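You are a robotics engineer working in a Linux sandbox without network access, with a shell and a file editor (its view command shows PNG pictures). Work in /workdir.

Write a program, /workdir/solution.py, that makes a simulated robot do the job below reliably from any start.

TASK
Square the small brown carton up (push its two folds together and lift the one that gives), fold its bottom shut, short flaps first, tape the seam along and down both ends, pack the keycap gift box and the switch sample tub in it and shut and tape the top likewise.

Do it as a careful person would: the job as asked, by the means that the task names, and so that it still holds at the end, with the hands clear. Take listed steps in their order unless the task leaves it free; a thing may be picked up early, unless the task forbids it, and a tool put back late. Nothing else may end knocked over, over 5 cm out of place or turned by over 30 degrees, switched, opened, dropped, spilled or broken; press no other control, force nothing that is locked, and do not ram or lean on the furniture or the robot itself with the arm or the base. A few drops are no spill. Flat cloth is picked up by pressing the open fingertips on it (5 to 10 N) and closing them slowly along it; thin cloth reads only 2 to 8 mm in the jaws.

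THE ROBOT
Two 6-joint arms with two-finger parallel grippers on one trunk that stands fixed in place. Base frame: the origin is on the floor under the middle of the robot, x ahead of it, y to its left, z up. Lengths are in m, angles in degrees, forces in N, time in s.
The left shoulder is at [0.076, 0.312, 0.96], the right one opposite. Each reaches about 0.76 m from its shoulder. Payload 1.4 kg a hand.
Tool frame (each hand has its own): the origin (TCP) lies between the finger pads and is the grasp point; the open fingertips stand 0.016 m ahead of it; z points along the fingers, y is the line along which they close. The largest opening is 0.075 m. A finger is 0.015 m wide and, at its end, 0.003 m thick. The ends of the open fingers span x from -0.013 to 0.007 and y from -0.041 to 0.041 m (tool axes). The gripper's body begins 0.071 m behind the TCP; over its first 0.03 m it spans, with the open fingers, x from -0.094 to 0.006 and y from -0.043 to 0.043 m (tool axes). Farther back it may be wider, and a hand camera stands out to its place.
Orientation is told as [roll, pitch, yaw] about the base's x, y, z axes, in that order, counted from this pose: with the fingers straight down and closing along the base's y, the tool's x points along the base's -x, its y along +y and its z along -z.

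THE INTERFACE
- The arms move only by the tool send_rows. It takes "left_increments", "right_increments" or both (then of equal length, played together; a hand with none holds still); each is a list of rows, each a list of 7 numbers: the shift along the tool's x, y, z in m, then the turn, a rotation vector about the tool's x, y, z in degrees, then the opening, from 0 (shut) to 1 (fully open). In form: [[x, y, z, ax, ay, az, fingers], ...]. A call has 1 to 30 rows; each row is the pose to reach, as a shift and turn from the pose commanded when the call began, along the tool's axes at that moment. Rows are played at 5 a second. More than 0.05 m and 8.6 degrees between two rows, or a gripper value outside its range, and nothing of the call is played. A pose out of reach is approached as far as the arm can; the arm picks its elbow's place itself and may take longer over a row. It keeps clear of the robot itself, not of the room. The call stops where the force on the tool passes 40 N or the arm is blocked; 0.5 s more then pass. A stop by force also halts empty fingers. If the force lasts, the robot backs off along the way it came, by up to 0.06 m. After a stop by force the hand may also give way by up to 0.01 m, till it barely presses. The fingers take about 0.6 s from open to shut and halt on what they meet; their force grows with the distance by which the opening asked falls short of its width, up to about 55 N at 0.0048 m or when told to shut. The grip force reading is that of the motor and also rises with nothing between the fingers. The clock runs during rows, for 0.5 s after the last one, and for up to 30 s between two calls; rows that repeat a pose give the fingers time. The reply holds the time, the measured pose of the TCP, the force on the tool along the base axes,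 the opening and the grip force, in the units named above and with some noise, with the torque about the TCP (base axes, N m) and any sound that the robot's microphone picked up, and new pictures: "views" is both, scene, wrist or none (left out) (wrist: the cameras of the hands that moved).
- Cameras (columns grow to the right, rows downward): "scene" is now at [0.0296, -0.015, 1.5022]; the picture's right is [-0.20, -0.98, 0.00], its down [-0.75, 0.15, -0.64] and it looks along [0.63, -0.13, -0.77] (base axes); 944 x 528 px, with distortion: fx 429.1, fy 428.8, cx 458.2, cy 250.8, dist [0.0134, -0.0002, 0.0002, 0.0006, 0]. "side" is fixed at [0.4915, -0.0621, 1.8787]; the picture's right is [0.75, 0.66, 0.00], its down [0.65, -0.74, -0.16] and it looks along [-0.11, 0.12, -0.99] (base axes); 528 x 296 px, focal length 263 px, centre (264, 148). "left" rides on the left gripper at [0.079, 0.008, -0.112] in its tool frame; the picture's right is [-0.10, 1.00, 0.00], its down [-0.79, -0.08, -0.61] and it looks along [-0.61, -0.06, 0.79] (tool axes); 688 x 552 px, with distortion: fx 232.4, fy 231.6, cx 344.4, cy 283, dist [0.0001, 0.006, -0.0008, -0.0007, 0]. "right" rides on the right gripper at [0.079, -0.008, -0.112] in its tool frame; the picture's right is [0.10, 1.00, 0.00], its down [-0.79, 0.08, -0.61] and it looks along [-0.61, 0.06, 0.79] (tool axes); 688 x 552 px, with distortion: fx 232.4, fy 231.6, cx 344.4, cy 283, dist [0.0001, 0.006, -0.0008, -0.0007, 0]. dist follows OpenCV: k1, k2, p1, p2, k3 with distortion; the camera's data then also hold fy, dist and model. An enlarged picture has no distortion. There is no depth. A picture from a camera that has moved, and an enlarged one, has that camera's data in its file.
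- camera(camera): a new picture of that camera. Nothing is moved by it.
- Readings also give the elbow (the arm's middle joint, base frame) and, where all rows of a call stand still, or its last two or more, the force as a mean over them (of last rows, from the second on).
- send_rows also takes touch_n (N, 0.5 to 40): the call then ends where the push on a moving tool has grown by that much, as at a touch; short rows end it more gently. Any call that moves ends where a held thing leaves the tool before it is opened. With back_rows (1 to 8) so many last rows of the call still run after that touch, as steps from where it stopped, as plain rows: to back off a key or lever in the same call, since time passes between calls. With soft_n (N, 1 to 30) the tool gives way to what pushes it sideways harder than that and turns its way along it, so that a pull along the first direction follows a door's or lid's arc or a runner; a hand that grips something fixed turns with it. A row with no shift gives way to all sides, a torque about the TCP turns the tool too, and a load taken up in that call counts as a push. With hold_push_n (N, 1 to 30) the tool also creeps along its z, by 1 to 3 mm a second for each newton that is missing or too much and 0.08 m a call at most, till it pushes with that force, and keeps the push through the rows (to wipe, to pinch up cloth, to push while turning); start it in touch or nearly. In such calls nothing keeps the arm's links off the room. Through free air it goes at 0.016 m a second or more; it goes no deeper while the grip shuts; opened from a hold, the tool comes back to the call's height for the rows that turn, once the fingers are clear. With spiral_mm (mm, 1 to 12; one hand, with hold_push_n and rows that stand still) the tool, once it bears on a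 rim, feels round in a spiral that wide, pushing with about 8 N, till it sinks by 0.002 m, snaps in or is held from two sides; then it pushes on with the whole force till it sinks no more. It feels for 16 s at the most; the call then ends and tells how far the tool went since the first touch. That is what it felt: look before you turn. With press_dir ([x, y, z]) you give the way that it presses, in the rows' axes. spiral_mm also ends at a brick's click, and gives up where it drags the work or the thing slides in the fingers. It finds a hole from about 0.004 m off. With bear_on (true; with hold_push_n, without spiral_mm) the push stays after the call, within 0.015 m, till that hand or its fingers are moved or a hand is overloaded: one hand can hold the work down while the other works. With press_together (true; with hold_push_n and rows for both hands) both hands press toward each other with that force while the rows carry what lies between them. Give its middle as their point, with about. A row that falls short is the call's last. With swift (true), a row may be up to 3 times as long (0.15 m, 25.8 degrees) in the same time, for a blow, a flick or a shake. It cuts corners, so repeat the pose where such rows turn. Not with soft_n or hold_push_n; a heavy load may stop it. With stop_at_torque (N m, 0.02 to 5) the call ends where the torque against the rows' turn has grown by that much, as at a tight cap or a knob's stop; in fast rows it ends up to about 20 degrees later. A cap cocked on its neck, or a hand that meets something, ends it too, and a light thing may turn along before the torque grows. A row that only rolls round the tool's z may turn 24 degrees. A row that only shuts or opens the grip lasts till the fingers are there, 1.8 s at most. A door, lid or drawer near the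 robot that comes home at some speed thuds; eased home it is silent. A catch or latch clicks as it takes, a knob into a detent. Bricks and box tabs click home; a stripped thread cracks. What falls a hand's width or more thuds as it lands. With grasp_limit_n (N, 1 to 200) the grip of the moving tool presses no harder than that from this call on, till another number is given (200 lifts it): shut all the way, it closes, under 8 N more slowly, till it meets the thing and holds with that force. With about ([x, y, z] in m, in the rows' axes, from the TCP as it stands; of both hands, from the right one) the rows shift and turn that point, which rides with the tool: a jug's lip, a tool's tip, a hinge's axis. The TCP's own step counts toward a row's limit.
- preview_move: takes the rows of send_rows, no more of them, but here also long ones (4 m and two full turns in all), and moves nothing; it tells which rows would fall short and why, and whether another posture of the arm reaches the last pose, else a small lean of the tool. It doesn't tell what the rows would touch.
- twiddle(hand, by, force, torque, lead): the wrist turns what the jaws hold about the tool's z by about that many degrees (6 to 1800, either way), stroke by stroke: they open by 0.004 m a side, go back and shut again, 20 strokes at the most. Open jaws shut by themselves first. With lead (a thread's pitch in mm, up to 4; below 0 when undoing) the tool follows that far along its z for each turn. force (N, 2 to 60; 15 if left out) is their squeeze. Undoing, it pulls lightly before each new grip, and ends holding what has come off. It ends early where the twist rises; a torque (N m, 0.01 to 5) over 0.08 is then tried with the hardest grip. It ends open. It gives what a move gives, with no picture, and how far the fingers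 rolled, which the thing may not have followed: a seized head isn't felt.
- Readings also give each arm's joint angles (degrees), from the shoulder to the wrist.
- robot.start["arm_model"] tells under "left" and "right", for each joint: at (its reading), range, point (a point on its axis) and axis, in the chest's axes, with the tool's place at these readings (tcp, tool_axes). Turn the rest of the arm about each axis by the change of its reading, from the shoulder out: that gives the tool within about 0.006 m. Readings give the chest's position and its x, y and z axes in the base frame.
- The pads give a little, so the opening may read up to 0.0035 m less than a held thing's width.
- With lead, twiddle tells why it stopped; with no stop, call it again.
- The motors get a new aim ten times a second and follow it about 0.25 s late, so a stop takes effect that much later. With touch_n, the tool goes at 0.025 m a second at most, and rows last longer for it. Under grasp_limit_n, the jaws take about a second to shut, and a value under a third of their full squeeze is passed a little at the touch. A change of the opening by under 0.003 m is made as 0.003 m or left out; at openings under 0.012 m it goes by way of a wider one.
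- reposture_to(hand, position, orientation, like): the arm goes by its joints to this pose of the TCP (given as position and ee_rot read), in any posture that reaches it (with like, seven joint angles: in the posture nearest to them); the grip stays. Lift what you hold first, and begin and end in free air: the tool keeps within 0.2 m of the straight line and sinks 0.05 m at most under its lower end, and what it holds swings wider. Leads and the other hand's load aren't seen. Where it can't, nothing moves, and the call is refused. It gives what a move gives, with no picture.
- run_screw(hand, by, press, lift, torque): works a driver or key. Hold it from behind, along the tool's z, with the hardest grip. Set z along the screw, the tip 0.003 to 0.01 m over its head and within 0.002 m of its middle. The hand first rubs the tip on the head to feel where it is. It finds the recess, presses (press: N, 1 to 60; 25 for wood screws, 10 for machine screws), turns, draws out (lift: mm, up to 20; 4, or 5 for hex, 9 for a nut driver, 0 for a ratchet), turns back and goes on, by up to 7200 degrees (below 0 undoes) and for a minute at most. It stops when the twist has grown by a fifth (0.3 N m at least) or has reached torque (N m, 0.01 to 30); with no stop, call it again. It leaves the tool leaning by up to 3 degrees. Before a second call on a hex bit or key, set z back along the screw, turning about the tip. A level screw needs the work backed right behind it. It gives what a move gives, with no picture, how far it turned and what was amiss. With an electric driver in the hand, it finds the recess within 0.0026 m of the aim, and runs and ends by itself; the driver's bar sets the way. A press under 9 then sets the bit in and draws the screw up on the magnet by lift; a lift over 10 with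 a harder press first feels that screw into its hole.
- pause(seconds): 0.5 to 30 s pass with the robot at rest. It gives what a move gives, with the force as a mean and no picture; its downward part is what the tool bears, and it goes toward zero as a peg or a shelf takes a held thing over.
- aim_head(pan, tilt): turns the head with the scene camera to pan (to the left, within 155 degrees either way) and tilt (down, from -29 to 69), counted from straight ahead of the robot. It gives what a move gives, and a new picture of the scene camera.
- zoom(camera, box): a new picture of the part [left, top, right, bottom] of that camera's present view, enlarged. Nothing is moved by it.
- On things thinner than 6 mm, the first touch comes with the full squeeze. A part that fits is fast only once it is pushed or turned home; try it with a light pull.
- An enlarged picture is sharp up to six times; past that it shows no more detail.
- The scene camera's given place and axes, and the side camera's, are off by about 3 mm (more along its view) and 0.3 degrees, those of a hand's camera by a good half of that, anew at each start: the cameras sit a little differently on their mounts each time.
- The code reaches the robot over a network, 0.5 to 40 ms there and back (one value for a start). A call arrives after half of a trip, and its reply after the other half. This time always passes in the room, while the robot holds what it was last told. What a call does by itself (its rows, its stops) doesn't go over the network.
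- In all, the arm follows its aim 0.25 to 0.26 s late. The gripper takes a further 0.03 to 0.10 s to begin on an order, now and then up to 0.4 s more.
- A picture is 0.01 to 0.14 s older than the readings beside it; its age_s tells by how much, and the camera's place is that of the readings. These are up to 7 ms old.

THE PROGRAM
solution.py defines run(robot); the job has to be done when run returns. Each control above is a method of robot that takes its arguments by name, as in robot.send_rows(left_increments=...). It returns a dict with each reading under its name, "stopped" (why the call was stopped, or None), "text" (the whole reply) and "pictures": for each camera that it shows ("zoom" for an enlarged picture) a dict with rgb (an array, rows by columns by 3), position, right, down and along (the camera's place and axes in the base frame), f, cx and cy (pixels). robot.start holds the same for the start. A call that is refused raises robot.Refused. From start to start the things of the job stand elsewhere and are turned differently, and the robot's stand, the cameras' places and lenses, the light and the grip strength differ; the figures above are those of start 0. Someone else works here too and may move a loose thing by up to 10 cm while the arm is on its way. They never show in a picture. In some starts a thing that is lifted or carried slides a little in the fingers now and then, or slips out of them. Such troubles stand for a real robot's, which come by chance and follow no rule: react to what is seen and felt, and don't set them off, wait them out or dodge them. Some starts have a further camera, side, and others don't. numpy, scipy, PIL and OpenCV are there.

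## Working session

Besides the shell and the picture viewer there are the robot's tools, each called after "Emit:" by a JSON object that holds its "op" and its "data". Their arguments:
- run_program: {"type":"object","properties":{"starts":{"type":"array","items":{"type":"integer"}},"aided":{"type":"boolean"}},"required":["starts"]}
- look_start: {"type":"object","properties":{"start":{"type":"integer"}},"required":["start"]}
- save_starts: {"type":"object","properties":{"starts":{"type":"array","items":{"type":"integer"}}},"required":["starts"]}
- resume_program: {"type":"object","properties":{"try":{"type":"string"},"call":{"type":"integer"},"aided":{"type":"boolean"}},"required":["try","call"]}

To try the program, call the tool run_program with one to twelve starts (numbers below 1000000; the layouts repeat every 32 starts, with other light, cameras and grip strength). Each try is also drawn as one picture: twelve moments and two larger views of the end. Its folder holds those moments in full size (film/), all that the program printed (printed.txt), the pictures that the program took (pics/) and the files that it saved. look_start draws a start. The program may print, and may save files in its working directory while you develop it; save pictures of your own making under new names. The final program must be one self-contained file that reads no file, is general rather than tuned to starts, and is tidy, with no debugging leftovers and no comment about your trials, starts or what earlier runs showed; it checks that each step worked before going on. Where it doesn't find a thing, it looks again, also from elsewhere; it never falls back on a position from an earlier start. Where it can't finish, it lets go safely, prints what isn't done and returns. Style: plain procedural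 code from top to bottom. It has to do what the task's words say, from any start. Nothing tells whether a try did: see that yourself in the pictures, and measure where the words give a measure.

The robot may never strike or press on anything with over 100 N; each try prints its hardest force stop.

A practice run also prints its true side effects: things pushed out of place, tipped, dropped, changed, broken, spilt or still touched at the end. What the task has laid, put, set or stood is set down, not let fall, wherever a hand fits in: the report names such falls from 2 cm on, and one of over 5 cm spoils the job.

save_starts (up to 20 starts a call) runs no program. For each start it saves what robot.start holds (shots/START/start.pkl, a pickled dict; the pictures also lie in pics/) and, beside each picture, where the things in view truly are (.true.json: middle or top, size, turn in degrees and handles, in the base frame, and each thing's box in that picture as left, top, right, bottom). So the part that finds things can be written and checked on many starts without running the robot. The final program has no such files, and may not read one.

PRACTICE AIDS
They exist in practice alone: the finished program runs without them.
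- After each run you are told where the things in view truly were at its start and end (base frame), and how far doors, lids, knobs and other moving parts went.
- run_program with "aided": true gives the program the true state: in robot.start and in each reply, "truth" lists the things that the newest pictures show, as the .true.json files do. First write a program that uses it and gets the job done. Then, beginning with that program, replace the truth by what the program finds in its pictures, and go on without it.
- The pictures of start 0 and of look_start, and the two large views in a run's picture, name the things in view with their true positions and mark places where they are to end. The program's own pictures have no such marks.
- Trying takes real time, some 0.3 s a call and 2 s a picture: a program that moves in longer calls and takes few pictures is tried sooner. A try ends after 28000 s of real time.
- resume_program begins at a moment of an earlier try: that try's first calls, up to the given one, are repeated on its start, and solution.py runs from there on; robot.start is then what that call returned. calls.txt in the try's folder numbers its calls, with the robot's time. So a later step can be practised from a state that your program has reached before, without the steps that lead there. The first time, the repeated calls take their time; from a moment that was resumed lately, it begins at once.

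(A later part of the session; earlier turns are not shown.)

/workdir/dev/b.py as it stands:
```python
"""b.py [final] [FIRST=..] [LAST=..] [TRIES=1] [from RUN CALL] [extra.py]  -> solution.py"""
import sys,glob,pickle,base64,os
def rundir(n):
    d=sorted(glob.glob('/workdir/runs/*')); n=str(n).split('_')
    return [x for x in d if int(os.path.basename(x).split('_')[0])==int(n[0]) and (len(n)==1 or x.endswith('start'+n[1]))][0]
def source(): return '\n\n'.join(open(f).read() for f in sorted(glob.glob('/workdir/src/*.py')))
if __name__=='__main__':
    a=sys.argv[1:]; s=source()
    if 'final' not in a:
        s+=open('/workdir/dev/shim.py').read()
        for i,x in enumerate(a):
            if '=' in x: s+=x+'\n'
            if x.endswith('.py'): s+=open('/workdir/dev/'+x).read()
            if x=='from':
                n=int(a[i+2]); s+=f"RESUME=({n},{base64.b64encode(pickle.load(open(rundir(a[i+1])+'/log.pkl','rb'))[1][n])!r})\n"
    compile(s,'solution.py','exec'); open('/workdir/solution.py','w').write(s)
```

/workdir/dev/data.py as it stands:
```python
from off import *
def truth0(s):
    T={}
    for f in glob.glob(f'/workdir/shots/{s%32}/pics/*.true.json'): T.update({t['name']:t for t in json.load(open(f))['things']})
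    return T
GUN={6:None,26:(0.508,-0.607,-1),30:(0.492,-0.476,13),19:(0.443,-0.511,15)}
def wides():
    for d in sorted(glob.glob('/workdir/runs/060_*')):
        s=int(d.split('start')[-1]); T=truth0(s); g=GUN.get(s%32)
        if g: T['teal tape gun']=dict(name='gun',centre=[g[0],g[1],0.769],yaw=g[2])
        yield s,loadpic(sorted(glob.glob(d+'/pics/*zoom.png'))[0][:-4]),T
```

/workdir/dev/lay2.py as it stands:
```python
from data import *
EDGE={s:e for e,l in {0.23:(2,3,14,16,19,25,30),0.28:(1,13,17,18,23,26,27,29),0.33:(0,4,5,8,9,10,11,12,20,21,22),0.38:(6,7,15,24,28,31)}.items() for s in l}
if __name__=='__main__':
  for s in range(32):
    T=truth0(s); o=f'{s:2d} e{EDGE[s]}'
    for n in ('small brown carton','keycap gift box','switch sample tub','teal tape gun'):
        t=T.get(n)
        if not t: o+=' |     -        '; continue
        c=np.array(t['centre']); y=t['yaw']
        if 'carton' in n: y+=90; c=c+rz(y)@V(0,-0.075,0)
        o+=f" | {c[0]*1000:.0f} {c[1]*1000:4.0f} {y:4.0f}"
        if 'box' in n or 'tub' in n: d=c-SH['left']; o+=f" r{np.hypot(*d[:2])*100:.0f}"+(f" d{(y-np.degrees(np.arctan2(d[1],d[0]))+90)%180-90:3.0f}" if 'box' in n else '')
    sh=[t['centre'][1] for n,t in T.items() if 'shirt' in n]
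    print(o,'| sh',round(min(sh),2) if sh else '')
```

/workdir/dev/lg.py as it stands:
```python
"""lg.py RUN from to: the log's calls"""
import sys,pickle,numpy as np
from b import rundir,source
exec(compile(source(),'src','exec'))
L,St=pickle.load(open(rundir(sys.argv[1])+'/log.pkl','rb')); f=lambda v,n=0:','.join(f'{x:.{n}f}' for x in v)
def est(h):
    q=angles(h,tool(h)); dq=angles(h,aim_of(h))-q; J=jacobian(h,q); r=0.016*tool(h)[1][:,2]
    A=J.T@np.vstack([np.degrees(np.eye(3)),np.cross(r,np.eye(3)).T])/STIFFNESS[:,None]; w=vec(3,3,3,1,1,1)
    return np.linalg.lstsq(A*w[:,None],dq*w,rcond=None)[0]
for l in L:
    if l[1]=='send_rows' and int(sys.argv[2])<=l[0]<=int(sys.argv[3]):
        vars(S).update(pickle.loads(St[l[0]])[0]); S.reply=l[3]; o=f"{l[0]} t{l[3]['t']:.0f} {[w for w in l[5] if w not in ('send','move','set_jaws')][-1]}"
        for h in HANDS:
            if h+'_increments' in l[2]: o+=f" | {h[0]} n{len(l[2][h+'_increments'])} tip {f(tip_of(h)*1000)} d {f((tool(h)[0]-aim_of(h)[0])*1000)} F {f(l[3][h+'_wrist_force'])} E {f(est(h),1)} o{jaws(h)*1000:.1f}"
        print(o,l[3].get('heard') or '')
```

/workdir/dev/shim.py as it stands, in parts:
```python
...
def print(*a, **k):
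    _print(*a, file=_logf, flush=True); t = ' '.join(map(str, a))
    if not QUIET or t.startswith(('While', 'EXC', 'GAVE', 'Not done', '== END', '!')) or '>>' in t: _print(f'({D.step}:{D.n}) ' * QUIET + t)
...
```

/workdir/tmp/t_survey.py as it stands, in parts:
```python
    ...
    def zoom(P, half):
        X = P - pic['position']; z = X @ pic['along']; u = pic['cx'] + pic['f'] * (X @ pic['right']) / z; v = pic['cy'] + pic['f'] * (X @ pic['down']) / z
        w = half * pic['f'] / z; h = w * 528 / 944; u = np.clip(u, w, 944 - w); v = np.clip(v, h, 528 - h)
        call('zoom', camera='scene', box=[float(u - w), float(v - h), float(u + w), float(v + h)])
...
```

```bash
cd /workdir && cat src/b_vision.py
```

```text
# ---------------------------------------------------------------- models of the things

FLAPS = ('far', 'left', 'near', 'right')
ROLLER, ROLL = vec(0.142, -0.050, 0), vec(0.036, 0.009, 0)      # in the gun's axes, from its middle

# Tints, log(red / green) and log(green / blue), counted from the table's, and their spread.
TINTS = {'card': (0.015, 0.05, 0.1), 'green': (-0.26, -0.03, 0.09),
         'white': (-0.16, -0.2, 0.07), 'teal': (-0.95, -0.2, 0.3)}


def carton_frame(carton):
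    """Middle and axes of the carton: x across it, y along it, z toward the flaps being worked on."""
    if carton.lying:
        return at(carton, TABLE + BOARD + 0.075 * sin(carton.shear)), rz(carton.yaw) @ ry(-90)
    return at(carton, TABLE + (0.053 if carton.sealed else 0.1265)), rz(carton.yaw)


def hinge(carton, flap):
    """The middle of a flap's crease and the way toward the carton's inside."""
    middle, M = carton_frame(carton)
    across, s = vec(sin(carton.shear), -cos(carton.shear), 0), 1 if flap in ('far', 'left') else -1
    if flap in ('far', 'near'):
        return middle + M @ (s * HALF_WIDTH * across + HEIGHT / 2 * UP), -s * M[:, 0]
    return middle + M @ vec(0, s * HALF_LENGTH, HEIGHT / 2 - 0.004), -s * M @ np.cross(UP, across)


def carton_faces(carton):
    """Inner and outer faces of the four walls and the eight flaps."""
    middle, M = carton_frame(carton)
    a, b = 0.075 * vec(sin(carton.shear), -cos(carton.shear), 0), vec(0, 0.11, 0)
    panels = []
    for flap, centre, along in zip(FLAPS, (a, b, -a, -b), (b, -a, -b, a)):
        out = unit(vec(along[1], -along[0], 0))
        centre, crease = centre + BOARD / 2 * out, HEIGHT / 2 - 0.004 * (flap in ('left', 'right'))
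        panels.append((centre - crease * UP, along, 2 * crease * UP, out))
        for up, angle in ((UP, getattr(carton, flap)), (-UP, 90 * carton.sealed)):
            c, s = cos(angle), sin(angle)
            panels.append((centre + crease * up, along - 0.0025 * unit(along), 0.076 * (c * up - s * out), c * out + s * up))
    foot, along, rise, out = np.array(panels).transpose(1, 0, 2)
    quads = np.stack([foot - along, foot + along, foot + along + rise, foot - along + rise], axis=1)
    return middle + np.concatenate([quads + s * BOARD / 2 * out[:, None] for s in (1, -1)]) @ M.T


def disc(middle, radius):
    return [middle + radius * heading(a) for a in np.arange(0, 360, 22.5)]


def model(name, thing):
    """The thing's faces (an array of flat polygons) and the tint that they should show."""
    if name == 'carton':
        return carton_faces(thing), 'card'
    corners = np.array([[-1, -1, 0], [1, -1, 0], [1, 1, 0], [-1, 1, 0]])
    if name == 'gift box':
        foot = corners * SIZE[name] / 2
        top = foot + SIZE[name][2] * UP
        faces, tint = [top] + [[foot[i - 1], foot[i], top[i], top[i - 1]] for i in range(4)], 'green'
    elif name == 'tub':
        faces, tint = [disc(SIZE[name][2] * UP, SIZE[name][0] / 2)], 'white'
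    else:
        grip = vec(-0.0895, -0.0155, 0.046) + corners * vec(0.0635, 0.01, 0)
        handle = np.vstack([np.linspace(grip[i - 1], grip[i], 4, endpoint=False) for i in range(4)])
        faces, tint = [handle, disc(ROLL + 0.055 * UP, 0.0375), disc(ROLLER + 0.057 * UP, 0.012)], 'teal'
    return at(thing, TABLE) + np.array(faces) @ rz(thing.yaw).T, tint


# ---------------------------------------------------------------- seeing

def project(picture, points):
    d = points - picture['position']
    depth = np.maximum(d @ picture['along'], 0.01)
    x, y = np.clip(d @ picture['right'] / depth, -4, 4), np.clip(d @ picture['down'] / depth, -4, 4)
    if picture.get('dist') is not None:
        k1, k2, p1, p2, k3 = picture['dist']
        r2 = x * x + y * y
        gain = 1 + r2 * (k1 + r2 * (k2 + r2 * k3))
        x, y = x * gain + 2 * p1 * x * y + p2 * (r2 + 2 * x * x), y * gain + p1 * (r2 + 2 * y * y) + 2 * p2 * x * y
    return np.stack([picture['cx'] + picture['f'] * x, picture['cy'] + picture.get('fy', picture['f']) * y], axis=-1)


def colours(picture, blur):
    """Brightness and the two tints, as logarithms."""
    red, green, blue = cv2.split(np.log(cv2.GaussianBlur(picture['rgb'].astype(np.float32), (0, 0), blur) + 4))
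    return np.dstack([green, red - green, green - blue])


def lookup(image, uv):
    """Row and column of the pixels at uv; what is outside falls on the border."""
    return np.clip(uv[..., 1] + 0.5, 0, image.shape[0] - 1).astype(int), np.clip(uv[..., 0] + 0.5, 0, image.shape[1] - 1).astype(int)


def ground(xs, ys):
    return np.stack(np.meshgrid(xs, ys, [TABLE], indexing='ij'), axis=-1)[:, :, 0]


def studied(picture):
    """Adds to a picture the distance to the next edge of each of 12 directions, and its tints."""
    image = colours(picture, 1.0) * np.float32([1, 2, 2])
    gx, gy = (cv2.Sobel(image, cv2.CV_32F, *d, scale=1 / 8) for d in ((1, 0), (0, 1)))
    c2, s2 = (gx * gx - gy * gy).sum(axis=2), 2 * (gx * gy).sum(axis=2)
    strength, normal = np.hypot(c2, s2)**0.5, np.arctan2(s2, c2) / 2
    low = max(0.006, 2 * np.median(strength))
    edges = cv2.Canny(*(np.int16(4000 * strength * f(normal)) for f in (np.cos, np.sin)), 4000 * low, 8000 * low, L2gradient=True)
    way = np.degrees(normal) + 90
    distance = [cv2.distanceTransform(np.uint8((edges == 0) | (abs(wrap(way - 15 * k, 180)) > 16)), cv2.DIST_L2, 3) for k in range(12)]
    tint = colours(picture, 2.0)[..., 1:]
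    table = lookup(tint, project(picture, ground(S.edge + np.arange(0.02, FREE_DEPTH, 0.01), np.arange(-0.5, 0.4, 0.01))))
    wood = tint[table][(tint[table] > 0.06).all(axis=2) & (picture['shown'][table] > 0)]
    check(len(wood) > 10, 'the table is not to be seen')
    return {**picture, 'distance': np.dstack(distance), 'tint': tint - np.median(wood, axis=0)}


def likeness(picture, tint):
    """From -1 to 1: how well each pixel matches a tint."""
    if tint not in picture:
        d = picture['tint'] - np.float32(TINTS[tint][:2])
        picture[tint] = 2 * np.exp(-(d * d).sum(axis=2) / TINTS[tint][2]**2 / 2) - 1
    return picture[tint]


def samples(picture, faces, reach):
    """Visible points of the faces' edges (with direction and length) and insides (with area), in pixels."""
    eye, middle = picture['position'], faces.mean(axis=1)
    k = (np.arange(32 // faces.shape[1]) + 0.5)[:, None] / (32 // faces.shape[1])
    rim = faces[:, :, None] + k * (np.roll(faces, -1, axis=1) - faces)[:, :, None]
    points = np.stack([middle[:, None, None] + part * (rim - middle[:, None, None]) for part in (1, 0.5, 0.87)])
    corner = project(picture, faces) @ [1, 1j]
    side = np.roll(corner, -1, axis=1) - corner
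    area = abs(((corner - corner.mean(axis=1, keepdims=True)).conj() * side).imag) / 4
    rays = (points - eye).reshape(-1, 3)
    normal = np.cross(faces[:, 0] - middle, faces[:, 1] - middle)
    behind = abs(rays @ normal.T) > 1.001 * abs(((middle - eye) * normal).sum(axis=1))
    turn = (rays @ np.cross(faces - eye, np.roll(faces, -1, axis=1) - eye).transpose(1, 2, 0)) > 0
    seen = ~(behind & (turn.all(axis=0) | ~turn.any(axis=0))).any(axis=1).reshape(points.shape[:-1])
    side, area = (np.repeat(v[..., None] / len(k), len(k), axis=2) for v in (side, area))
    rim, side = rim[seen[0]], side[seen[0]] + 1e-6
    # Edges that fall on one another in the picture count as one.
    spot, length = np.complex64(project(picture, rim) @ [1, 1j]), abs(side)
    back = np.complex64(length / side)
    off = (spot - spot[:, None]) * back[:, None]
    i, j = np.nonzero((abs(off.imag) < 2.5 * reach) & (abs(off.real) < length.max(initial=0)))
    shared = np.clip((length[i] + length[j]) / 2 - abs(off.real[i, j]), 0, np.minimum(length[i], length[j]))
    crowd = np.bincount(i, shared / (1 + (off.imag[i, j] / reach)**4) * (abs((back[i] / back[j]).imag) < 0.3), len(rim)) / length
    way = np.round(np.angle(side, deg=True) / 15).astype(int) % 12
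    return (rim, way, length / crowd), (points[1:][seen[1:]], np.stack([area, area])[seen[1:]])


def agreement(picture, name, thing, reach, shifts=np.zeros((1, 3))):
    """For each shift of the thing: a score, the share that is in view, and how well its edges and its tint fit."""
    faces, tint = model(name, thing)
    (rim, way, length), (inside, area) = samples(picture, faces, reach)
    rim, inside = (lookup(picture['rgb'], project(picture, points + shifts[:, None])) for points in (rim, inside))
    on_rim, on_face = picture['shown'][rim] * length, picture['shown'][inside] * area
    edges = (on_rim / (1 + (picture['distance'][(*rim, way)] / reach)**2)).sum(axis=1)
    colour = (on_face * likeness(picture, tint)[inside]).sum(axis=1)
    on_rim, on_face = on_rim.sum(axis=1) + 1, on_face.sum(axis=1) + 1
    score = edges - 0.3 * on_rim + 1.5 * colour / np.sqrt(area.sum())
    return score, on_rim / length.sum(), edges / on_rim, (1 + colour / on_face) / 2


def altered(thing, key, value):
    """The thing with one measure changed; the shear leaves the upper wall, which is best seen, in its place."""
    slide = 0.075 * (cos(value) - cos(thing.shear)) if key == 'shear' else 0
    x, y, _ = at(thing, 0) + slide * heading(thing.yaw + 90)
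    return changed(thing, **{'x': x, 'y': y, key: value})


def refined(picture, name, thing, free, reaches):
    """Climbs to the best values of the thing's free measures."""
    pixel = np.linalg.norm(at(thing, TABLE) - picture['position']) / picture['f']
    lever = {'x': 1, 'y': 1, 'yaw': np.radians(SIZE.get(name, (0.25,))[0] / 2)}
    for reach in reaches:
        best = agreement(picture, name, thing, reach)[0][0]
        for _ in range(6):
            before = best
            for key in free:
                step = 0.4 * reach * pixel / lever.get(key, np.radians(FLAP))
                for s in (step, -step):
                    trial = altered(thing, key, getattr(thing, key) + s)
                    score = agreement(picture, name, trial, reach)[0][0]
                    if score > best:
                        thing, best = trial, score
                        break
            if best == before:
                break
    score, in_view, edges, colour = (v[0] for v in agreement(picture, name, thing, 2))
    return changed(thing, score=score, in_view=in_view, edges=edges, colour=colour)


def fit(picture, name, guess, window, turn, spans={}):
    """The thing's best pose within a window (x, y) and a turn of the guess; spans has its other measures' ranges."""
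    pixel = np.linalg.norm(at(guess, TABLE) - picture['position']) / picture['f']
    pitch = 0.01 if name == 'carton' else 0.006
    shifts = ground(*(np.arange(-(w // pitch), w // pitch + 1) * pitch for w in window)).reshape(-1, 3) * vec(1, 1, 0)
    trials = []
    shapes = [guess] + [changed(guess, shear=shear) for shear in np.arange(*spans.get('shear', (0, 0)), 8)]
    for shape, by in itertools.product(shapes, np.linspace(-turn, turn, 1 + 2 * int(turn / (8 if name == 'gift box' else 4)))):
        scores = agreement(picture, name, changed(shape, yaw=guess.yaw + by), 0.7 * pitch / pixel, shifts)[0]
        x, y, _ = at(guess, 0) + shifts[scores.argmax()]
        trials.append(changed(shape, x=x, y=y, yaw=guess.yaw + by, score=scores.max()))
    pose = ('x', 'y') + ('yaw',) * (turn > 0) + ('shear',) * ('shear' in spans)
    trials = [refined(picture, name, trial, pose, (5, 3)) for trial in sorted(trials, key=lambda t: -t.score)[:4]]
    thing = max(trials, key=lambda t: t.score)
    for reach in (4, 2):
        for key, (low, high) in spans.items():
            trials = [altered(thing, key, value) for value in np.arange(low, high, reach)]
            thing = max(trials + [thing], key=lambda t: agreement(picture, name, t, reach)[0][0])
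        thing = refined(picture, name, thing, dict.fromkeys(pose + tuple(spans)), (reach, reach / 2))
    return thing


def plain_to_see(name, thing):
    edges, colour = (0.38, 0.45) if name == 'carton' else (0.6, 0.5)
    return thing.in_view > 0.4 and thing.edges > edges and thing.colour > colour


def table_edge(picture):
    """How far ahead the table begins: the farthest long step from its dark side up to its top."""
    xs = np.arange(0.2, 0.5, 0.001)
    light = colours(picture, 1.0)[lookup(picture['rgb'], project(picture, ground(xs, np.arange(-0.5, 0.5, 0.01))))][..., 0]
    steps = np.flatnonzero(np.percentile(light[6:] - light[:-6], 55, axis=1) > 0.25)
    check(len(steps), "the table's edge is not to be seen")
    return xs[steps[-1]]


def scene_picture(point, half):
    """An enlarged picture of the scene camera that reaches so far to either side of the point."""
    height, width = S.head['rgb'].shape[:2]
    dx = min(width / 2, half * S.head['f'] / np.linalg.norm(point - S.head['position']))
    span = vec(dx, dx * height / width)
    middle = np.clip(project(S.head, point), span, vec(width, height) - span)
    picture = call('zoom', camera='scene', box=np.r_[middle - span, middle + span].tolist())['pictures']['zoom']
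    shown = np.pad(np.ones(np.array(picture['rgb'].shape[:2]) - 6, np.uint8), 3)
    for hand in HANDS:
        arm = balls(hand, (*tool(hand), S.opening[hand]))
        spots = project(picture, arm[:, :3]).astype(np.int32)
        radii = (arm[:, 3] + 0.006) * picture['f'] / np.linalg.norm(arm[:, :3] - picture['position'], axis=1)
        cv2.fillConvexPoly(shown, cv2.convexHull(spots[:24]), 0)
        for spot, radius in zip(spots.tolist(), radii):
            cv2.circle(shown, spot, int(radius), 0, -1)
    return {**picture, 'shown': shown}


def wrist_picture(hand):
    """A picture of the hand's camera; what the hand itself covers does not count as shown."""
    picture = call('camera', camera=hand)['pictures'][hand]
    v, u = np.indices(np.array(picture['rgb'].shape[:2]) - 6)
    shown = (v < 235) | (abs(u - 344) > np.interp(v, [235, 350, 440, 470], [100, 215, 200, 140]))
    return {**picture, 'shown': np.pad(np.uint8(shown), 3), 'reading': reading(hand)}


def corrected(hand, picture, slack=np.zeros(6)):
    """A wrist camera's picture with the camera where it truly was."""
    (p0, R0), error = picture['reading'], S.error[hand]
    p, R = pose_at(hand, drawn_angles(hand, p0, R0))
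    p, R = p + slack[:3] + R @ error[9:12], turn_by(slack[3:] + np.r_[error[12:], 0]) @ R
    turned = {key: R @ R0.T @ picture[key] for key in ('right', 'down', 'along')}
    return {**picture, **turned, 'position': p + R @ R0.T @ (picture['position'] - p0), 'tool': p}


def sighting(name, hand=None, turn=16, **spans):
    """The thing as the scene camera or a hand's camera shows it near where it is believed to be, else None."""
    guess = S.things[name]
    picture = corrected(hand, wrist_picture(hand)) if hand else scene_picture(at(guess, TABLE + 0.05), 0.42)
    thing = fit(studied(picture), name, guess, (0.115, 0.115), {'tub': 0, 'gift box': 88}.get(name, turn), spans)
    return thing if plain_to_see(name, thing) else None


def find(name, **spans):
    """Looks for a thing with the scene camera; failing that, again with the arms away, then with a hand's camera."""
    thing = sighting(name, **spans)
    if thing is None or thing.in_view < 0.6:
        park(*HANDS)
        thing = sighting(name, turn=48, **spans)
    if thing is None:
        hand = HANDS[int(S.things[name].y < 0)]
        way = bearing(at(S.things[name], 0) - shoulder(hand))
        travel(hand, (shoulder(hand) + 0.27 * heading(way) + 0.05 * UP, rpy(0, -8, way), S.opening[hand]))
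        thing = sighting(name, hand, turn=48, **spans)
    check(thing, f'the {name} is not to be seen')
    S.things[name] = thing
    return thing


def recognise(*guesses):
    """Which of several guesses at the carton's shape and place the scene camera bears out best."""
    picture = studied(scene_picture(at(guesses[0], TABLE + 0.05), 0.42))
    S.things['carton'] = max((fit(picture, 'carton', guess, (0.115, 0.115), 24) for guess in guesses), key=lambda thing: thing.edges)
    return S.things['carton']


def apart(a, b):
    return np.hypot(a.x - b.x, a.y - b.y)


def check_unmoved(name):
    thing = sighting(name)
    if thing and apart(thing, S.things[name]) > 0.012:
        S.things[name] = thing
        raise Trouble(f'the {name} has been moved')


# ---------------------------------------------------------------- calibrating the arms

def from_above(picture, points):
    """The picture laid onto a grid of points, and where it has something to show."""
    uv, rays = project(picture, points), points - picture['position']
    shown = (picture['shown'][lookup(picture['rgb'], uv)] > 0) & (-rays[..., 2] > 0.3 * np.linalg.norm(rays, axis=2))
    return cv2.remap(picture['colours'], np.float32(uv), None, cv2.INTER_LINEAR) * np.float32([1, 3, 2]), shown


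def detail(image, shown):
    """The image's detail of a few pixels' size, with its contrast evened out."""
    weight = np.float32(shown)[..., None]

    def blur(a, size):
        a, w = (cv2.GaussianBlur(b, (0, 0), size).reshape(b.shape) for b in (a * weight, weight))
        return a / (w + 1e-4)

    band = blur(image, 1.6) - blur(image, 5)
    return band / np.sqrt(blur((band * band).sum(axis=2, keepdims=True), 7) + 0.0004)


def mismatch(view, points, seen, shown):
    """Normal equations for the shift and turn that lay a wrist picture on the scene camera's, and how well they match."""
    image, both = from_above(view, points)
    both &= shown
    a, b = detail(seen, both), detail(image, both)
    use = cv2.erode(np.uint8(both), np.ones((5, 5), np.uint8)) > 0
    use[1::2] = False
    slope = np.stack(np.gradient(a + b, axis=(0, 1)), axis=3)[use] / (2 * (points[1, 0, 0] - points[0, 0, 0]))
    rays = (points[use] - view['position'])[:, None]
    moved = np.eye(6)[:, :3] + np.cross(np.radians(np.eye(6)[:, 3:]), (points[use] - view['tool'])[:, None])
    weight = 0.6 / (1 + cv2.GaussianBlur(((a - b)**2).sum(axis=2), (0, 0), 4)[use, None] / 0.3)
    J = (weight[..., None] * slope @ (moved - rays * moved[..., 2:] / rays[..., 2:])[..., :2].transpose(0, 2, 1)).reshape(-1, 6)
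    a, b = a[use], b[use]
    return J.T @ J, J.T @ (weight * (b - a)).ravel(), (a * b).sum() / np.sqrt((a * a).sum() * (b * b).sum() + 1e-9)


def solve_error(hand, views, scene):
    """Finds the arm's error: joint offsets, shift, the camera's shift on its mount and a common tilt of the views.

    Each view has some slack of its own besides. Gives how well the pictures then match."""
    carton = S.things['carton']
    prior = 1 / np.repeat([0.7, 2.5, 4, 0.012, 0.002, 0.4], [3, 2, 1, 3, 3, 2])**2
    firmness, slack = np.diag(1 / np.repeat([0.001, 0.25], 3)**2), np.zeros((len(views), 6))
    links = [np.c_[jacobian(hand, drawn_angles(hand, *view['reading'])), np.eye(6)[:, :3],
                   np.eye(6)[:, :3] @ view['reading'][1], np.eye(6)[:, 3:5]] for view in views]
    views, scene = [{**view, 'colours': colours(view, 0.6)} for view in views], {**scene, 'colours': colours(scene, 1.2)}
    for pitch in (0.012, 0.008, 0.005, 0.003, 0.002, 0.0013):
        points = ground(np.arange(S.edge - 0.04, S.edge + FREE_DEPTH, pitch), carton.y + np.arange(-0.3, 0.36, pitch))
        x, y, _ = ((points - at(carton, 0)) @ rz(carton.yaw)).transpose(2, 0, 1)
        on_carton = (abs(x) < 0.127) & (abs(y) < 0.186)
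        points[..., 2] += on_carton * np.interp(y, [0.035, 0.185], [0.0125, 0.007])
        seen, shown = from_above(scene, points)
        shown &= on_carton | (points[..., 0] > S.edge + 0.004)
        for _ in range(8):
            H, g, match = map(np.array, zip(*(mismatch(corrected(hand, view, own), points, seen, shown)
                                              for view, own in zip(views, slack))))
            give, pull, T = np.linalg.inv(H + firmness), g - slack @ firmness, np.array(links)
            step = np.linalg.solve(np.einsum('vij,vik->jk', T, (H - H @ give @ H) @ T) + np.diag(prior),
                                   np.einsum('vij,vi->j', T, g - (H @ give @ pull[..., None])[..., 0]) - prior * S.error[hand])
            slack += (give @ (pull[..., None] - H @ T @ step[:, None]))[..., 0]
            S.error[hand] = S.error[hand] + step
            if abs(step[:6]).max() < 25 * pitch:
                break
    return np.median(match)


def viewpoints(hand, count=8):
    """Poses, as unlike as may be, from which the hand's camera sees most of the flat carton."""
    carton, chance, poses = S.things['carton'], np.random.default_rng(0), []
    marks = at(carton, TABLE) + ground([-0.125, 0, 0.125], np.linspace(-0.185, 0.185, 5))[..., :2] @ rz(carton.yaw)[:, :2].T
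    obstacles, other_arm = blocks(), balls(other(hand), aim_of(other(hand)))
    for _ in range(4000):
        p = chance.uniform((0.25, -0.3, 0.82), (0.5, 0.15, 1.0))
        R = rpy(chance.uniform(-45, 45), chance.uniform(-45, 10), bearing(p - shoulder(hand))) @ rz(chance.uniform(-100, 100))
        x, y, z = ((marks.reshape(-1, 3) - p) @ R - vec(0.079, 0, -0.112)).dot(ry(-37.6)).T
        if len(poses) < 50 and ((abs(y) < 1.4 * z) & (x < 1.1 * z) & (x > -0.2 * z - 0.5 * abs(y))).sum() > 8 and margin(hand, (p, R)) > 8:
            arm = balls(hand, (p, R, 1))
            if min(gap_between(arm, other_arm), *(gap_to_block(arm, *block) for block in obstacles)) > 0.06:
                poses.append((p, R, 1))
    check(len(poses) > count, f'the {hand} hand has no view of the carton')
    q = np.array([angles(hand, pose) for pose in poses])
    unlike, chosen = np.linalg.norm((q[:, None] - q) * vec(2, 1.5, 1.5, 1, 1, 0.6), axis=2), [0]
    while len(chosen) < count:
        chosen.append(unlike[chosen].min(axis=0).argmax())
    return [poses[i] for i in sorted(chosen, key=lambda i: q[i, 5])]
```

```bash
cd /workdir/dev && cat xr.py; cat kin.py; python3 b.py from 79_3 80 FIRST=3 LAST=3 TRIES=1 xr.py "SPLIT=['stand_up','shut_on']" EVERY=2 "CAMS=['left']" STOP=104 "BOX=[300,200,560,346]"
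```

```text
_send=send
def send(rows, **k):
    names=[f.name for f in traceback.extract_stack()[-4:-1]]
    if any(n in SPLIT for n in names) and 'travel' not in names:
        n=len(next(iter(rows.values())))
        for i in range(0,n,EVERY):
            _send({h:w[i:i+EVERY] for h,w in rows.items()}, **k); show('',*rows); call('zoom',camera='scene',box=BOX); print('     ',true_of('carton'), D.known['small brown carton'].get('tilt'))
            for c in CAMS: call('camera',camera=c)
            if D.n>STOP: raise Trouble('enough')
    else: _send(rows, **k)
"""kin.py START...: kinematic run of src with stubbed vision; prints the least margin / clearances for each step"""
import sys,time,traceback
from b import source
from data import truth0
from lay2 import EDGE
exec(compile(source(),'src','exec'))
NS=SimpleNamespace; R={}
CARTON={9:(.505,-.2,0),11:(.505,-.1,0),21:(.48,-.2,0)}
def layout(s):
    T=truth0(s); o={}; t=T.get('small brown carton')
    x,y,yaw=CARTON[s] if not t else (*(np.array(t['centre'])+rz(t['yaw']+90)@vec(0,-0.075,0))[:2],t['yaw']+90)
    o['carton']=NS(x=x,y=y,yaw=yaw,shear=2,lying=True,sealed=False,far=0,left=0,near=0,right=0)
    for n,l in (('gift box','keycap gift box'),('tub','switch sample tub'),('gun','teal tape gun')):
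        t=T.get(l); o[n]=NS(x=t['centre'][0],y=t['centre'][1],yaw=t['yaw']) if t else NS(x=EDGE[s]+0.26,y=y-0.34,yaw=10)
    return o
def call(control,**k):
    if control=='send_rows':
        n=0
        for h in HANDS:
            rows=k.get(h+'_increments')
            if rows is None: continue
            a,A=np.zeros(3),np.eye(3); n=len(rows)
            for w in rows:
                b,B=np.array(w[:3]),turn_by(w[3:6]); assert np.linalg.norm(b-a)<0.05 and np.linalg.norm(turn_of(B@A.T))<8.6,'long row'; a,A=b,B
        R['t']+=0.2*n+0.5
    R['t']+=k.get('seconds',0); S.heard+='rip snap'
    return {'stopped':None,'text':''}
_send=send
def send(rows,**k):
    for i in range(0,len(next(iter(rows.values())))):
        B={h:balls(h,rows[h][i] if h in rows else aim_of(h)) for h in HANDS}; who=[f.name for f in traceback.extract_stack() if f.filename=='src' and f.name not in('move','set_jaws')][-1]
        def note(key,v):
            if v<R['low'].get((key,who),9e9): R['low'][key,who]=v
        note('arms',gap_between(*B.values())*1000-20)
        for h in rows:
            note('reach'+h[0],margin(h,rows[h][i])-3); gs=[(gap_to_block(B[h],*b),j) for j,b in enumerate(blocks(S.things)) if j]; g,j=min(gs); note('room'+h[0]+str(j)+('' if g>0.008 else f"b{np.argmin([gap_to_block(B[h][i:i+1],*blocks(S.things)[j]) for i in range(len(B[h]))])}/{len(B[h])}"),g*1000-8)
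            if who not in('pick_up','make_room','pack','release'):
                for n in S.things:
                    if n!='carton' and n!=S.held[h] and not(n=='gun' and 'gun' in who): note(n[:3]+h[0],gap_to_block(B[h],*block_of(n))*1000-8)
    _send(rows,**k)
reading=lambda h:S.sent[h]
jaws=lambda h:0.05
def shut_on(h,*a): set_jaws(h,0)
def sighting(name,hand=None,turn=0,**spans): return changed(S.things[name],in_view=1,**({'shear':30} if turn==4 else {}))
def recognise(*g): S.things['carton']=g[-1]; return g[-1]
def seam_is_taped(c): return True
_check=check
def check(g,c): _check(g or 'fingertips do not' in c,c)
def lower(hand,most): move({hand:[shifted(aim_of(hand),-0.03*UP)]})
for s in map(int,sys.argv[1:]) if sys.argv[1:] else range(32):
    S.things,S.edge,S.gun_home,S.heard,S.tries=layout(s),EDGE[s]+0.005,None,'',0; S.error={h:np.zeros(14) for h in HANDS}; S.opening=dict.fromkeys(HANDS,1); S.held,S.load=dict.fromkeys(HANDS),{h:[] for h in HANDS}
    S.sent={h:(vec(0.17,0.58*SIDE[h],1.03),rpy(0,-10,65*SIDE[h])) for h in HANDS}; R['t']=0; o=[]; t0=time.time()
    for i,(w,f) in enumerate(STEPS):
        if i==0: continue
        R['low']={}
        try: f()
        except Exception as e: o.append(f'\n    {i} FAIL {e} '+str([f'{x.name}' for x in traceback.extract_tb(e.__traceback__) if x.filename=='src'])); break
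        finally: o+=[f'{i}:{k[0]}@{k[1]}={v:.0f}' for k,v in R['low'].items() if v<0 and k[1]!='travel']
    print(s,EDGE[s],f"t{R['t']:.0f}",*o,flush=True)
```

Emit:
{"op": "resume_program", "data": {"try": "079_start3", "call": 80, "aided": true}}

```text
start 3: the program ran to its end; ended at 179 s after 27 calls; force stops 0; side effects: parcel carton back bottom is still touched; picture: runs/080_start3/film.png
truly, at the start (base frame, m): small brown carton middle [0.407, -0.033, 0.742], turned -95.0 degrees; keycap gift box middle [0.382, 0.204, 0.758], turned -169.0 degrees; small brown carton inside top [0.363, -0.029, 0.818], turned -95.0 degrees; switch sample tub middle [0.513, 0.301, 0.761], turned 41.0 degrees; folded green t-shirt middle [0.386, 0.564, 0.77], turned -89.0 degrees; folded green t-shirt middle [0.383, 0.555, 0.75], turned -91.0 degrees; teal tape gun middle [0.473, -0.458, 0.769], turned -2.0 degrees; small brown carton right bottom flap middle [0.306, -0.21, 0.744], turned to -0.0 degrees (shut 90.0, open 0.0); small brown carton right wall middle [0.391, -0.218, 0.744], turned to 2.0 degrees (shut 90.0, open 0.0); small brown carton back bottom flap middle [0.306, -0.175, 0.751], turned to 0.0 degrees (shut 90.0, open 0.0); small brown carton back wall middle [0.394, -0.183, 0.751], turned to 178.0 degrees (shut 90.0, open 0.0); small brown carton back top flap middle [0.483, -0.19, 0.751], turned to 0.0 degrees (shut 90.0, open 0.0)
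truly, at the end (base frame, m): small brown carton middle [0.386, -0.013, 0.766], turned -95.0 degrees; keycap gift box middle [0.338, 0.264, 0.758], turned 180.0 degrees; small brown carton inside top [0.362, -0.01, 0.852], turned -95.0 degrees; switch sample tub middle [0.513, 0.301, 0.761], turned 41.0 degrees; small brown carton back bottom flap middle [0.343, -0.013, 0.949], turned to -19.7 degrees (shut 90.0, open 0.0); small brown carton back wall middle [0.424, -0.021, 0.915], turned to 91.9 degrees (shut 90.0, open 0.0); small brown carton left bottom flap middle [0.334, 0.102, 0.862], turned to 0.0 degrees (shut 90.0, open 0.0); small brown carton right bottom flap middle [0.312, -0.12, 0.862], turned to -0.0 degrees (shut 90.0, open 0.0); small brown carton front bottom flap middle [0.301, -0.004, 0.789], turned to 0.8 degrees (shut 90.0, open 0.0); small brown carton left wall middle [0.415, 0.095, 0.841], turned to 88.1 degrees (shut 90.0, open 0.0); small brown carton right wall middle [0.394, -0.128, 0.841], turned to 88.1 degrees (shut 90.0, open 0.0); small brown carton back top flap middle [0.509, -0.029, 0.893], turned to 0.0 degrees (shut 90.0, open 0.0); small brown carton left top flap middle [0.497, 0.087, 0.82], turned to 0.0 degrees (shut 90.0, open 0.0); small brown carton right top flap middle [0.476, -0.136, 0.819], turned to 0.0 degrees (shut 90.0, open 0.0); small brown carton front top flap middle [0.472, -0.021, 0.748], turned to 5.2 degrees (shut 90.0, open 0.0); teal tape gun middle [0.473, -0.458, 0.769], turned -2.0 degrees
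truly, parts that move: small brown carton right bottom flap turns from 90 (shut) to 0 (open) degrees: -0 at the start, -0 to -0 on the way, -0 at the end; small brown carton right wall turns from 90 (shut) to 0 (open) degrees: 2 at the start, 2 to 135 on the way, 88.1 at the end; small brown carton back bottom flap turns from 90 (shut) to 0 (open) degrees: 0 at the start, -19.7 to 0 on the way, -19.7 at the end; small brown carton back wall turns from 90 (shut) to 0 (open) degrees: 178 at the start, 45 to 178 on the way, 91.9 at the end; small brown carton back top flap turns from 90 (shut) to 0 (open) degrees: 0 at the start, 0 to 0 on the way, 0 at the end; small brown carton left wall turns from 90 (shut) to 0 (open) degrees: 2 at the start, 2 to 135 on the way, 88.1 at the end; small brown carton left bottom flap turns from 90 (shut) to 0 (open) degrees: 0 at the start, 0 to 0 on the way, 0 at the end; small brown carton front bottom flap turns from 90 (shut) to 0 (open) degrees: 0 at the start, 0 to 0.8 on the way, 0.8 at the end
== 3 [80] t162 standing the carton bottom up
[81] carton 406,-18 y-5 f-1 v1.00 e.58 c.81 T 404,-20,742 y-6 Kw=89 lw=91 rw=91
[83] carton 406,-16 y-6 v.82 e.57 c.80 T 404,-20,742 y-6 Kw=89 lw=91 rw=91
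[84]  l tip=291,34,920 d=-2,-1,-0 F=0,-0,2 o=75.1
       T 404,-20,742 y-6 Kw=89 lw=91 rw=91 0
[87]  l tip=311,6,903 d=-0,-0,-1 F=-1,3,1 o=75.1
       T 404,-20,742 y-6 Kw=89 lw=91 rw=91 0
[90]  l tip=319,-7,895 d=-1,0,-1 F=-1,3,2 o=75.1
       T 404,-20,742 y-6 Kw=89 lw=91 rw=91 0
[93]  l tip=324,-8,903 d=-1,-0,-1 F=-2,2,0 o=62.9
       T 404,-20,742 y-6 Kw=89 lw=91 rw=91 0
[96]  l tip=329,-8,908 d=-2,0,-2 F=-1,1,2 o=30.5
       T 408,-20,751 y-6 t5 Kw=90 lw=90 rw=90 5
[99]  l tip=333,-10,915 d=-0,-1,1 F=0,-0,-3 o=14.6
       T 411,-20,749 y-6 t7 Kbf=-8 ftf=5 Kw=90 lw=90 rw=90 7
[102]  l tip=338,-13,925 d=4,-4,10 F=1,0,-2 o=7.6
       T 413,-21,749 y-6 t7 Kbf=-18 ftf=6 Kw=92 lw=88 rw=88 7
[105]  l tip=337,-11,955 d=3,-2,6 F=2,-1,-2 o=3.0
       T 386,-15,766 y-5 t14 Kbf=-20 ftf=5 Kw=92 lw=88 rw=88 14
EXC Trouble('enough') ['stand_up:1110', 'move:271', 'send:1695']
```

```bash
cd /workdir && ls runs/080_start3/pics | grep png | tr '\n' ' '; cat dev/mont.py; python3 - <<'E'
import glob,cv2,numpy as np
z=sorted(glob.glob('/workdir/runs/080_start3/pics/*zoom.png'))[-6:]
l=sorted(glob.glob('/workdir/runs/080_start3/pics/*left.png'))[-6:]
print(z,l)
a=[cv2.resize(cv2.imread(f),(520,291)) for f in z]; b=[cv2.resize(cv2.imread(f)[100:480],(520,291)) for f in l]
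cv2.imwrite('/workdir/tmp/m.jpg',np.vstack([np.hstack(a[:3]),np.hstack(b[:3]),np.hstack(a[3:]),np.hstack(b[3:])]))
E
```

```text
102_zoom.png 103_zoom.png 106_zoom.png 108_zoom.png 109_left.png 111_zoom.png 112_left.png 114_zoom.png 115_left.png 117_zoom.png 118_left.png 120_zoom.png 121_left.png 123_zoom.png 124_left.png 127_zoom.png 128_left.png 130_zoom.png 131_left.png import sys,glob,os
from PIL import Image, ImageDraw
# usage: mont.py run|last cols width pattern...
run=sys.argv[1]
d=sorted(glob.glob('/workdir/runs/*'),key=lambda s:int(os.path.basename(s).split('_')[0]))
n=run.split('_'); d=d[-1] if run=='last' else [x for x in d if int(os.path.basename(x).split('_')[0])==int(n[0]) and (len(n)==1 or x.endswith('start'+n[1]))][0]
cols=int(sys.argv[2]); w=int(sys.argv[3]); fs=[]
for p in sys.argv[4:]:
    fs+=sorted(glob.glob(d+'/'+(p if '/' in p else 'pics/'+p+'*.png')))
ims=[Image.open(f).convert('RGB') for f in fs]
ims=[i.resize((w,int(i.height*w/i.width)),Image.LANCZOS) for i in ims]
rows=[ims[i:i+cols] for i in range(0,len(ims),cols)]
W=Image.new('RGB',(w*cols,sum(max(i.height for i in r) for r in rows))); y=0; k=0
for r in rows:
    for j,i in enumerate(r):
        D=ImageDraw.Draw(i); D.rectangle([0,0,90,12],fill=(0,0,0)); D.text((2,0),os.path.basename(fs[k])[:-4],fill=(255,255,0)); k+=1
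        W.paste(i,(j*w,y))
    y+=max(i.height for i in r)
W.save('/workdir/tmp/m.jpg',quality=88); print(d,len(fs),W.size)
['/workdir/runs/080_start3/pics/114_zoom.png', '/workdir/runs/080_start3/pics/117_zoom.png', '/workdir/runs/080_start3/pics/120_zoom.png', '/workdir/runs/080_start3/pics/123_zoom.png', '/workdir/runs/080_start3/pics/127_zoom.png', '/workdir/runs/080_start3/pics/130_zoom.png'] ['/workdir/runs/080_start3/pics/115_left.png', '/workdir/runs/080_start3/pics/118_left.png', '/workdir/runs/080_start3/pics/121_left.png', '/workdir/runs/080_start3/pics/124_left.png', '/workdir/runs/080_start3/pics/128_left.png', '/workdir/runs/080_start3/pics/131_left.png']
```

View /workdir/tmp/m.jpg

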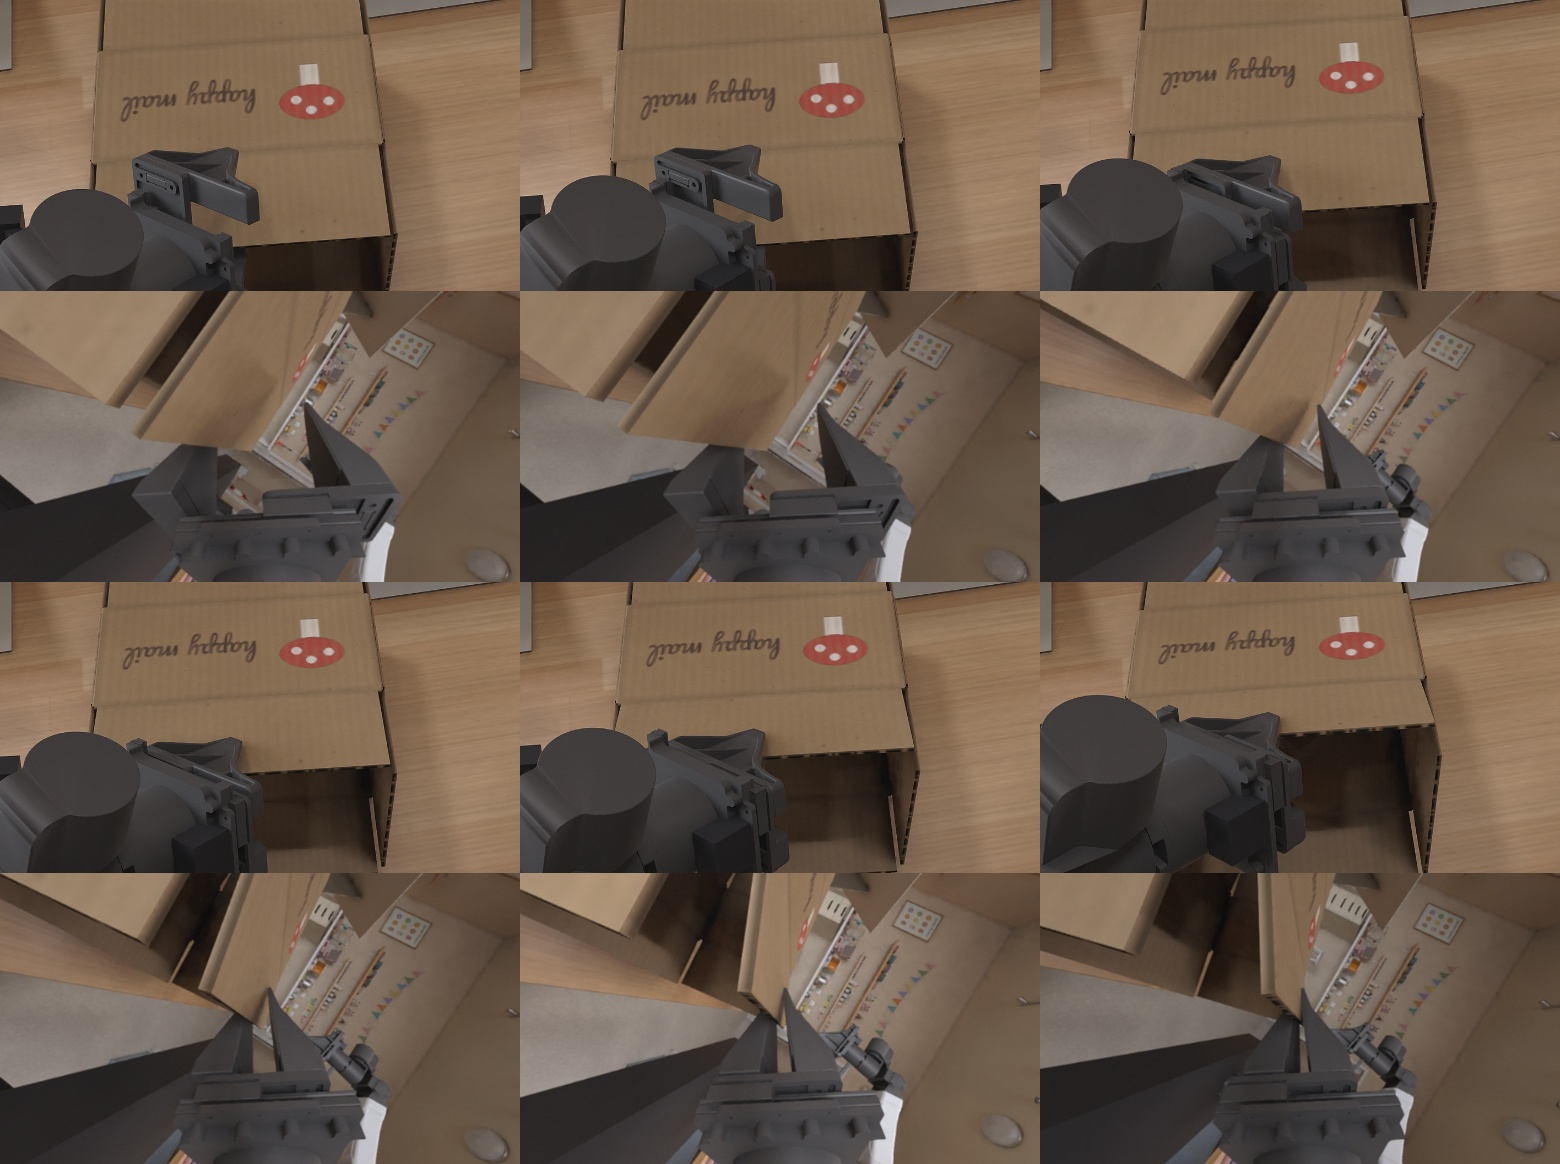

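```bash
cd /workdir && sed -n '/== 1 /,/== 2 /p;/== 10 /,/== 13 /p' runs/079_start1/log.txt | cut -c1-150; python3 dev/lg.py 79_1 40 50 | cut -c1-150;  python3 dev/lg.py 79_1 320 332 | cut -c1-150
```

```text
== 1 [39] t65 making room
[40] gift box 542,86 y14 v1.00 e.94 c.66 T 540,85,758 y14
[42] w gift box 544,88 y14 v.76 e.90 c.47 T 540,85,758 y14
[43] gift box 543,86 y14 v.58 e.90 c.38 T 540,85,758 y14
[45] gift box 542,86 y14 v1.00 e.93 c.66 T 540,85,758 y14
[55] w gift box 356,267 y1 v.76 e.86 c.49 T 354,265,758 y0
[56] gift box 356,266 y0 v.71 e.91 c.44 T 354,265,758 y0
[58] gift box 356,266 y0 v1.00 e.94 c.67 T 354,265,758 y0
[59] tub 393,72 y0 v1.01 e.89 c.89 T 390,71,761 y-151
[61] w tub 391,72 y0 v.56 e.82 c.49 T 390,71,761 y-151
[62] tub 389,70 y0 v.48 e.72 c.58 T 390,71,761 y-151
[64] tub 393,72 y0 v1.01 e.89 c.89 T 390,71,761 y-151
[74] w tub 480,262 y0 v.50 e.78 c.66 T 478,262,761 y-151
== 2 [75] t139 squaring the carton up
== 10 [303] t634 packing the gift box
[304] carton 422,-23 y13 f-1 n-1 v1.00 e.65 c.77 T 416,-16,792 y13 t90 Kbf=90 fbf=90 lbf=91 rbf=90 Kw=92 lw=88 rw=88
[305] carton 421,-25 y13 f-2 l-1 n1 r1 v1.00 e.70 c.77 T 416,-16,792 y13 t90 Kbf=90 fbf=90 lbf=91 rbf=90 Kw=92 lw=88 rw=88
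[306] gift box 356,266 y-0 v1.00 e.92 c.60 T 354,265,758 y0
[308] w gift box 356,268 y0 v.66 e.91 c.65 T 354,265,758 y0
[313] carton 421,-26 y13 v.63 e.68 c.63 T 416,-16,792 y13 t90 Kbf=90 fbf=90 lbf=91 rbf=90 Kw=92 lw=88 rw=88
== 11 [318] t662 packing the tub
[319] carton 424,-24 y14 f-1 n1 v1.00 e.67 c.69 T 419,-17,792 y14 t90 Kbf=90 fbf=90 lbf=90 rbf=90 Kw=92 lw=88 rw=88
[320] carton 424,-25 y14 f-2 l-1 n1 r1 v1.00 e.68 c.69 T 419,-17,792 y14 t90 Kbf=90 fbf=90 lbf=90 rbf=90 Kw=92 lw=88 rw=88
[321] tub 481,263 y0 v1.01 e.93 c.96 T 478,262,761 y-151
[323] w tub 480,265 y0 v.53 e.80 c.64 T 478,262,761 y-151
[328] carton 424,-25 y14 v.73 e.62 c.58 T 419,-17,792 y14 t90 Kbf=90 fbf=90 lbf=90 rbf=90 Kw=92 lw=88 rw=88
== 12 [333] t691 folding the top's short flaps
[334] carton 420,-25 y14 f-2 n0 v1.00 e.67 c.67 T 416,-18,792 y14 t90 Kbf=90 fbf=90 lbf=90 rbf=90 Kw=92 lw=88 rw=88
[335] carton 420,-26 y14 l-1 r1 v1.00 e.68 c.68 T 416,-18,792 y14 t90 Kbf=90 fbf=90 lbf=90 rbf=90 Kw=92 lw=88 rw=88
[338] carton 420,-26 y14 v1.00 e.64 c.68 T 416,-18,792 y14 t90 Kbf=90 fbf=90 lbf=90 rbf=90 Kw=92 lw=88 rw=88
[352] carton 420,-24 y14 l92 r96 v1.00 e.73 c.76 T 416,-18,792 y14 t90 Kbf=90 fbf=90 lbf=90 rbf=90 ltf=93 rtf=92 Kw=92 lw=88 rw=88
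! in carton gift box [ 43.  -2. -27.] y2 n352 tub [-26.  -5. -27.] y28 n352 Kbf=90 fbf=90 lbf=90 rbf=90 ltf=93 rtf=92 Kw=92 lw=88 rw=88
== 13 [352] t733 turning the carton for taping
41 t74 travel | l n24 tip 546,87,808 d -1,-0,-1 F -5,2,-0 E 0.0,0.0,0.4 o75.0 
44 t81 travel | l n25 tip 171,583,1014 d -0,1,-0 F 1,2,1 E 0.0,-0.2,0.6 o75.0 
46 t88 pick_up | l n30 tip 426,246,860 d -1,1,-1 F -3,1,-1 E 0.0,0.0,1.0 o75.0 
47 t92 pick_up | l n17 tip 546,88,749 d -0,1,0 F -3,2,2 E -0.1,-0.2,-0.2 o75.0 
48 t95 shut_on | l n1 tip 547,88,749 d 0,1,0 F 4,-2,1 E -0.3,-0.1,0.1 o51.3 
49 t96 pick_up | l n4 tip 546,88,800 d 0,1,-3 F -7,3,-1 E -0.5,-0.0,2.5 o51.3 
50 t98 travel | l n9 tip 362,265,803 d 0,-0,-0 F 3,-1,-2 E 0.2,-0.3,0.2 o51.3 
322 t667 travel | l n10 tip 480,263,814 d -2,0,0 F -5,0,1 E -0.2,0.2,0.1 o75.0 
324 t669 pick_up | l n5 tip 480,265,756 d -0,-0,2 F 0,-0,1 E -0.3,0.2,-1.5 o75.0 
325 t671 shut_on | l n1 tip 480,265,754 d -1,0,0 F 0,1,2 E -0.1,0.0,-0.3 o51.3 
326 t673 pick_up | l n4 tip 480,265,807 d 0,0,-2 F 0,-0,-1 E 0.1,0.1,2.3 o51.3 
327 t677 travel | l n17 tip 408,-32,952 d 0,0,-1 F 5,-6,1 E -0.1,-0.2,0.8 o51.3 
329 t682 pack | l n17 tip 396,-31,772 d 0,1,-1 F -6,5,1 E -0.1,-0.1,0.9 o51.3 
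330 t683 pack | l n3 tip 398,-32,763 d 2,0,1 F -3,2,-1 E -0.2,0.1,-0.7 o51.3 
331 t684 release | l n1 tip 398,-32,763 d 2,-0,1 F -4,4,0 E -0.2,-0.1,-0.9 o61.2 
332 t687 pack | l n14 tip 410,-32,952 d 2,-0,-0 F -4,4,-2 E 0.2,-0.3,0.2 o61.2 
```

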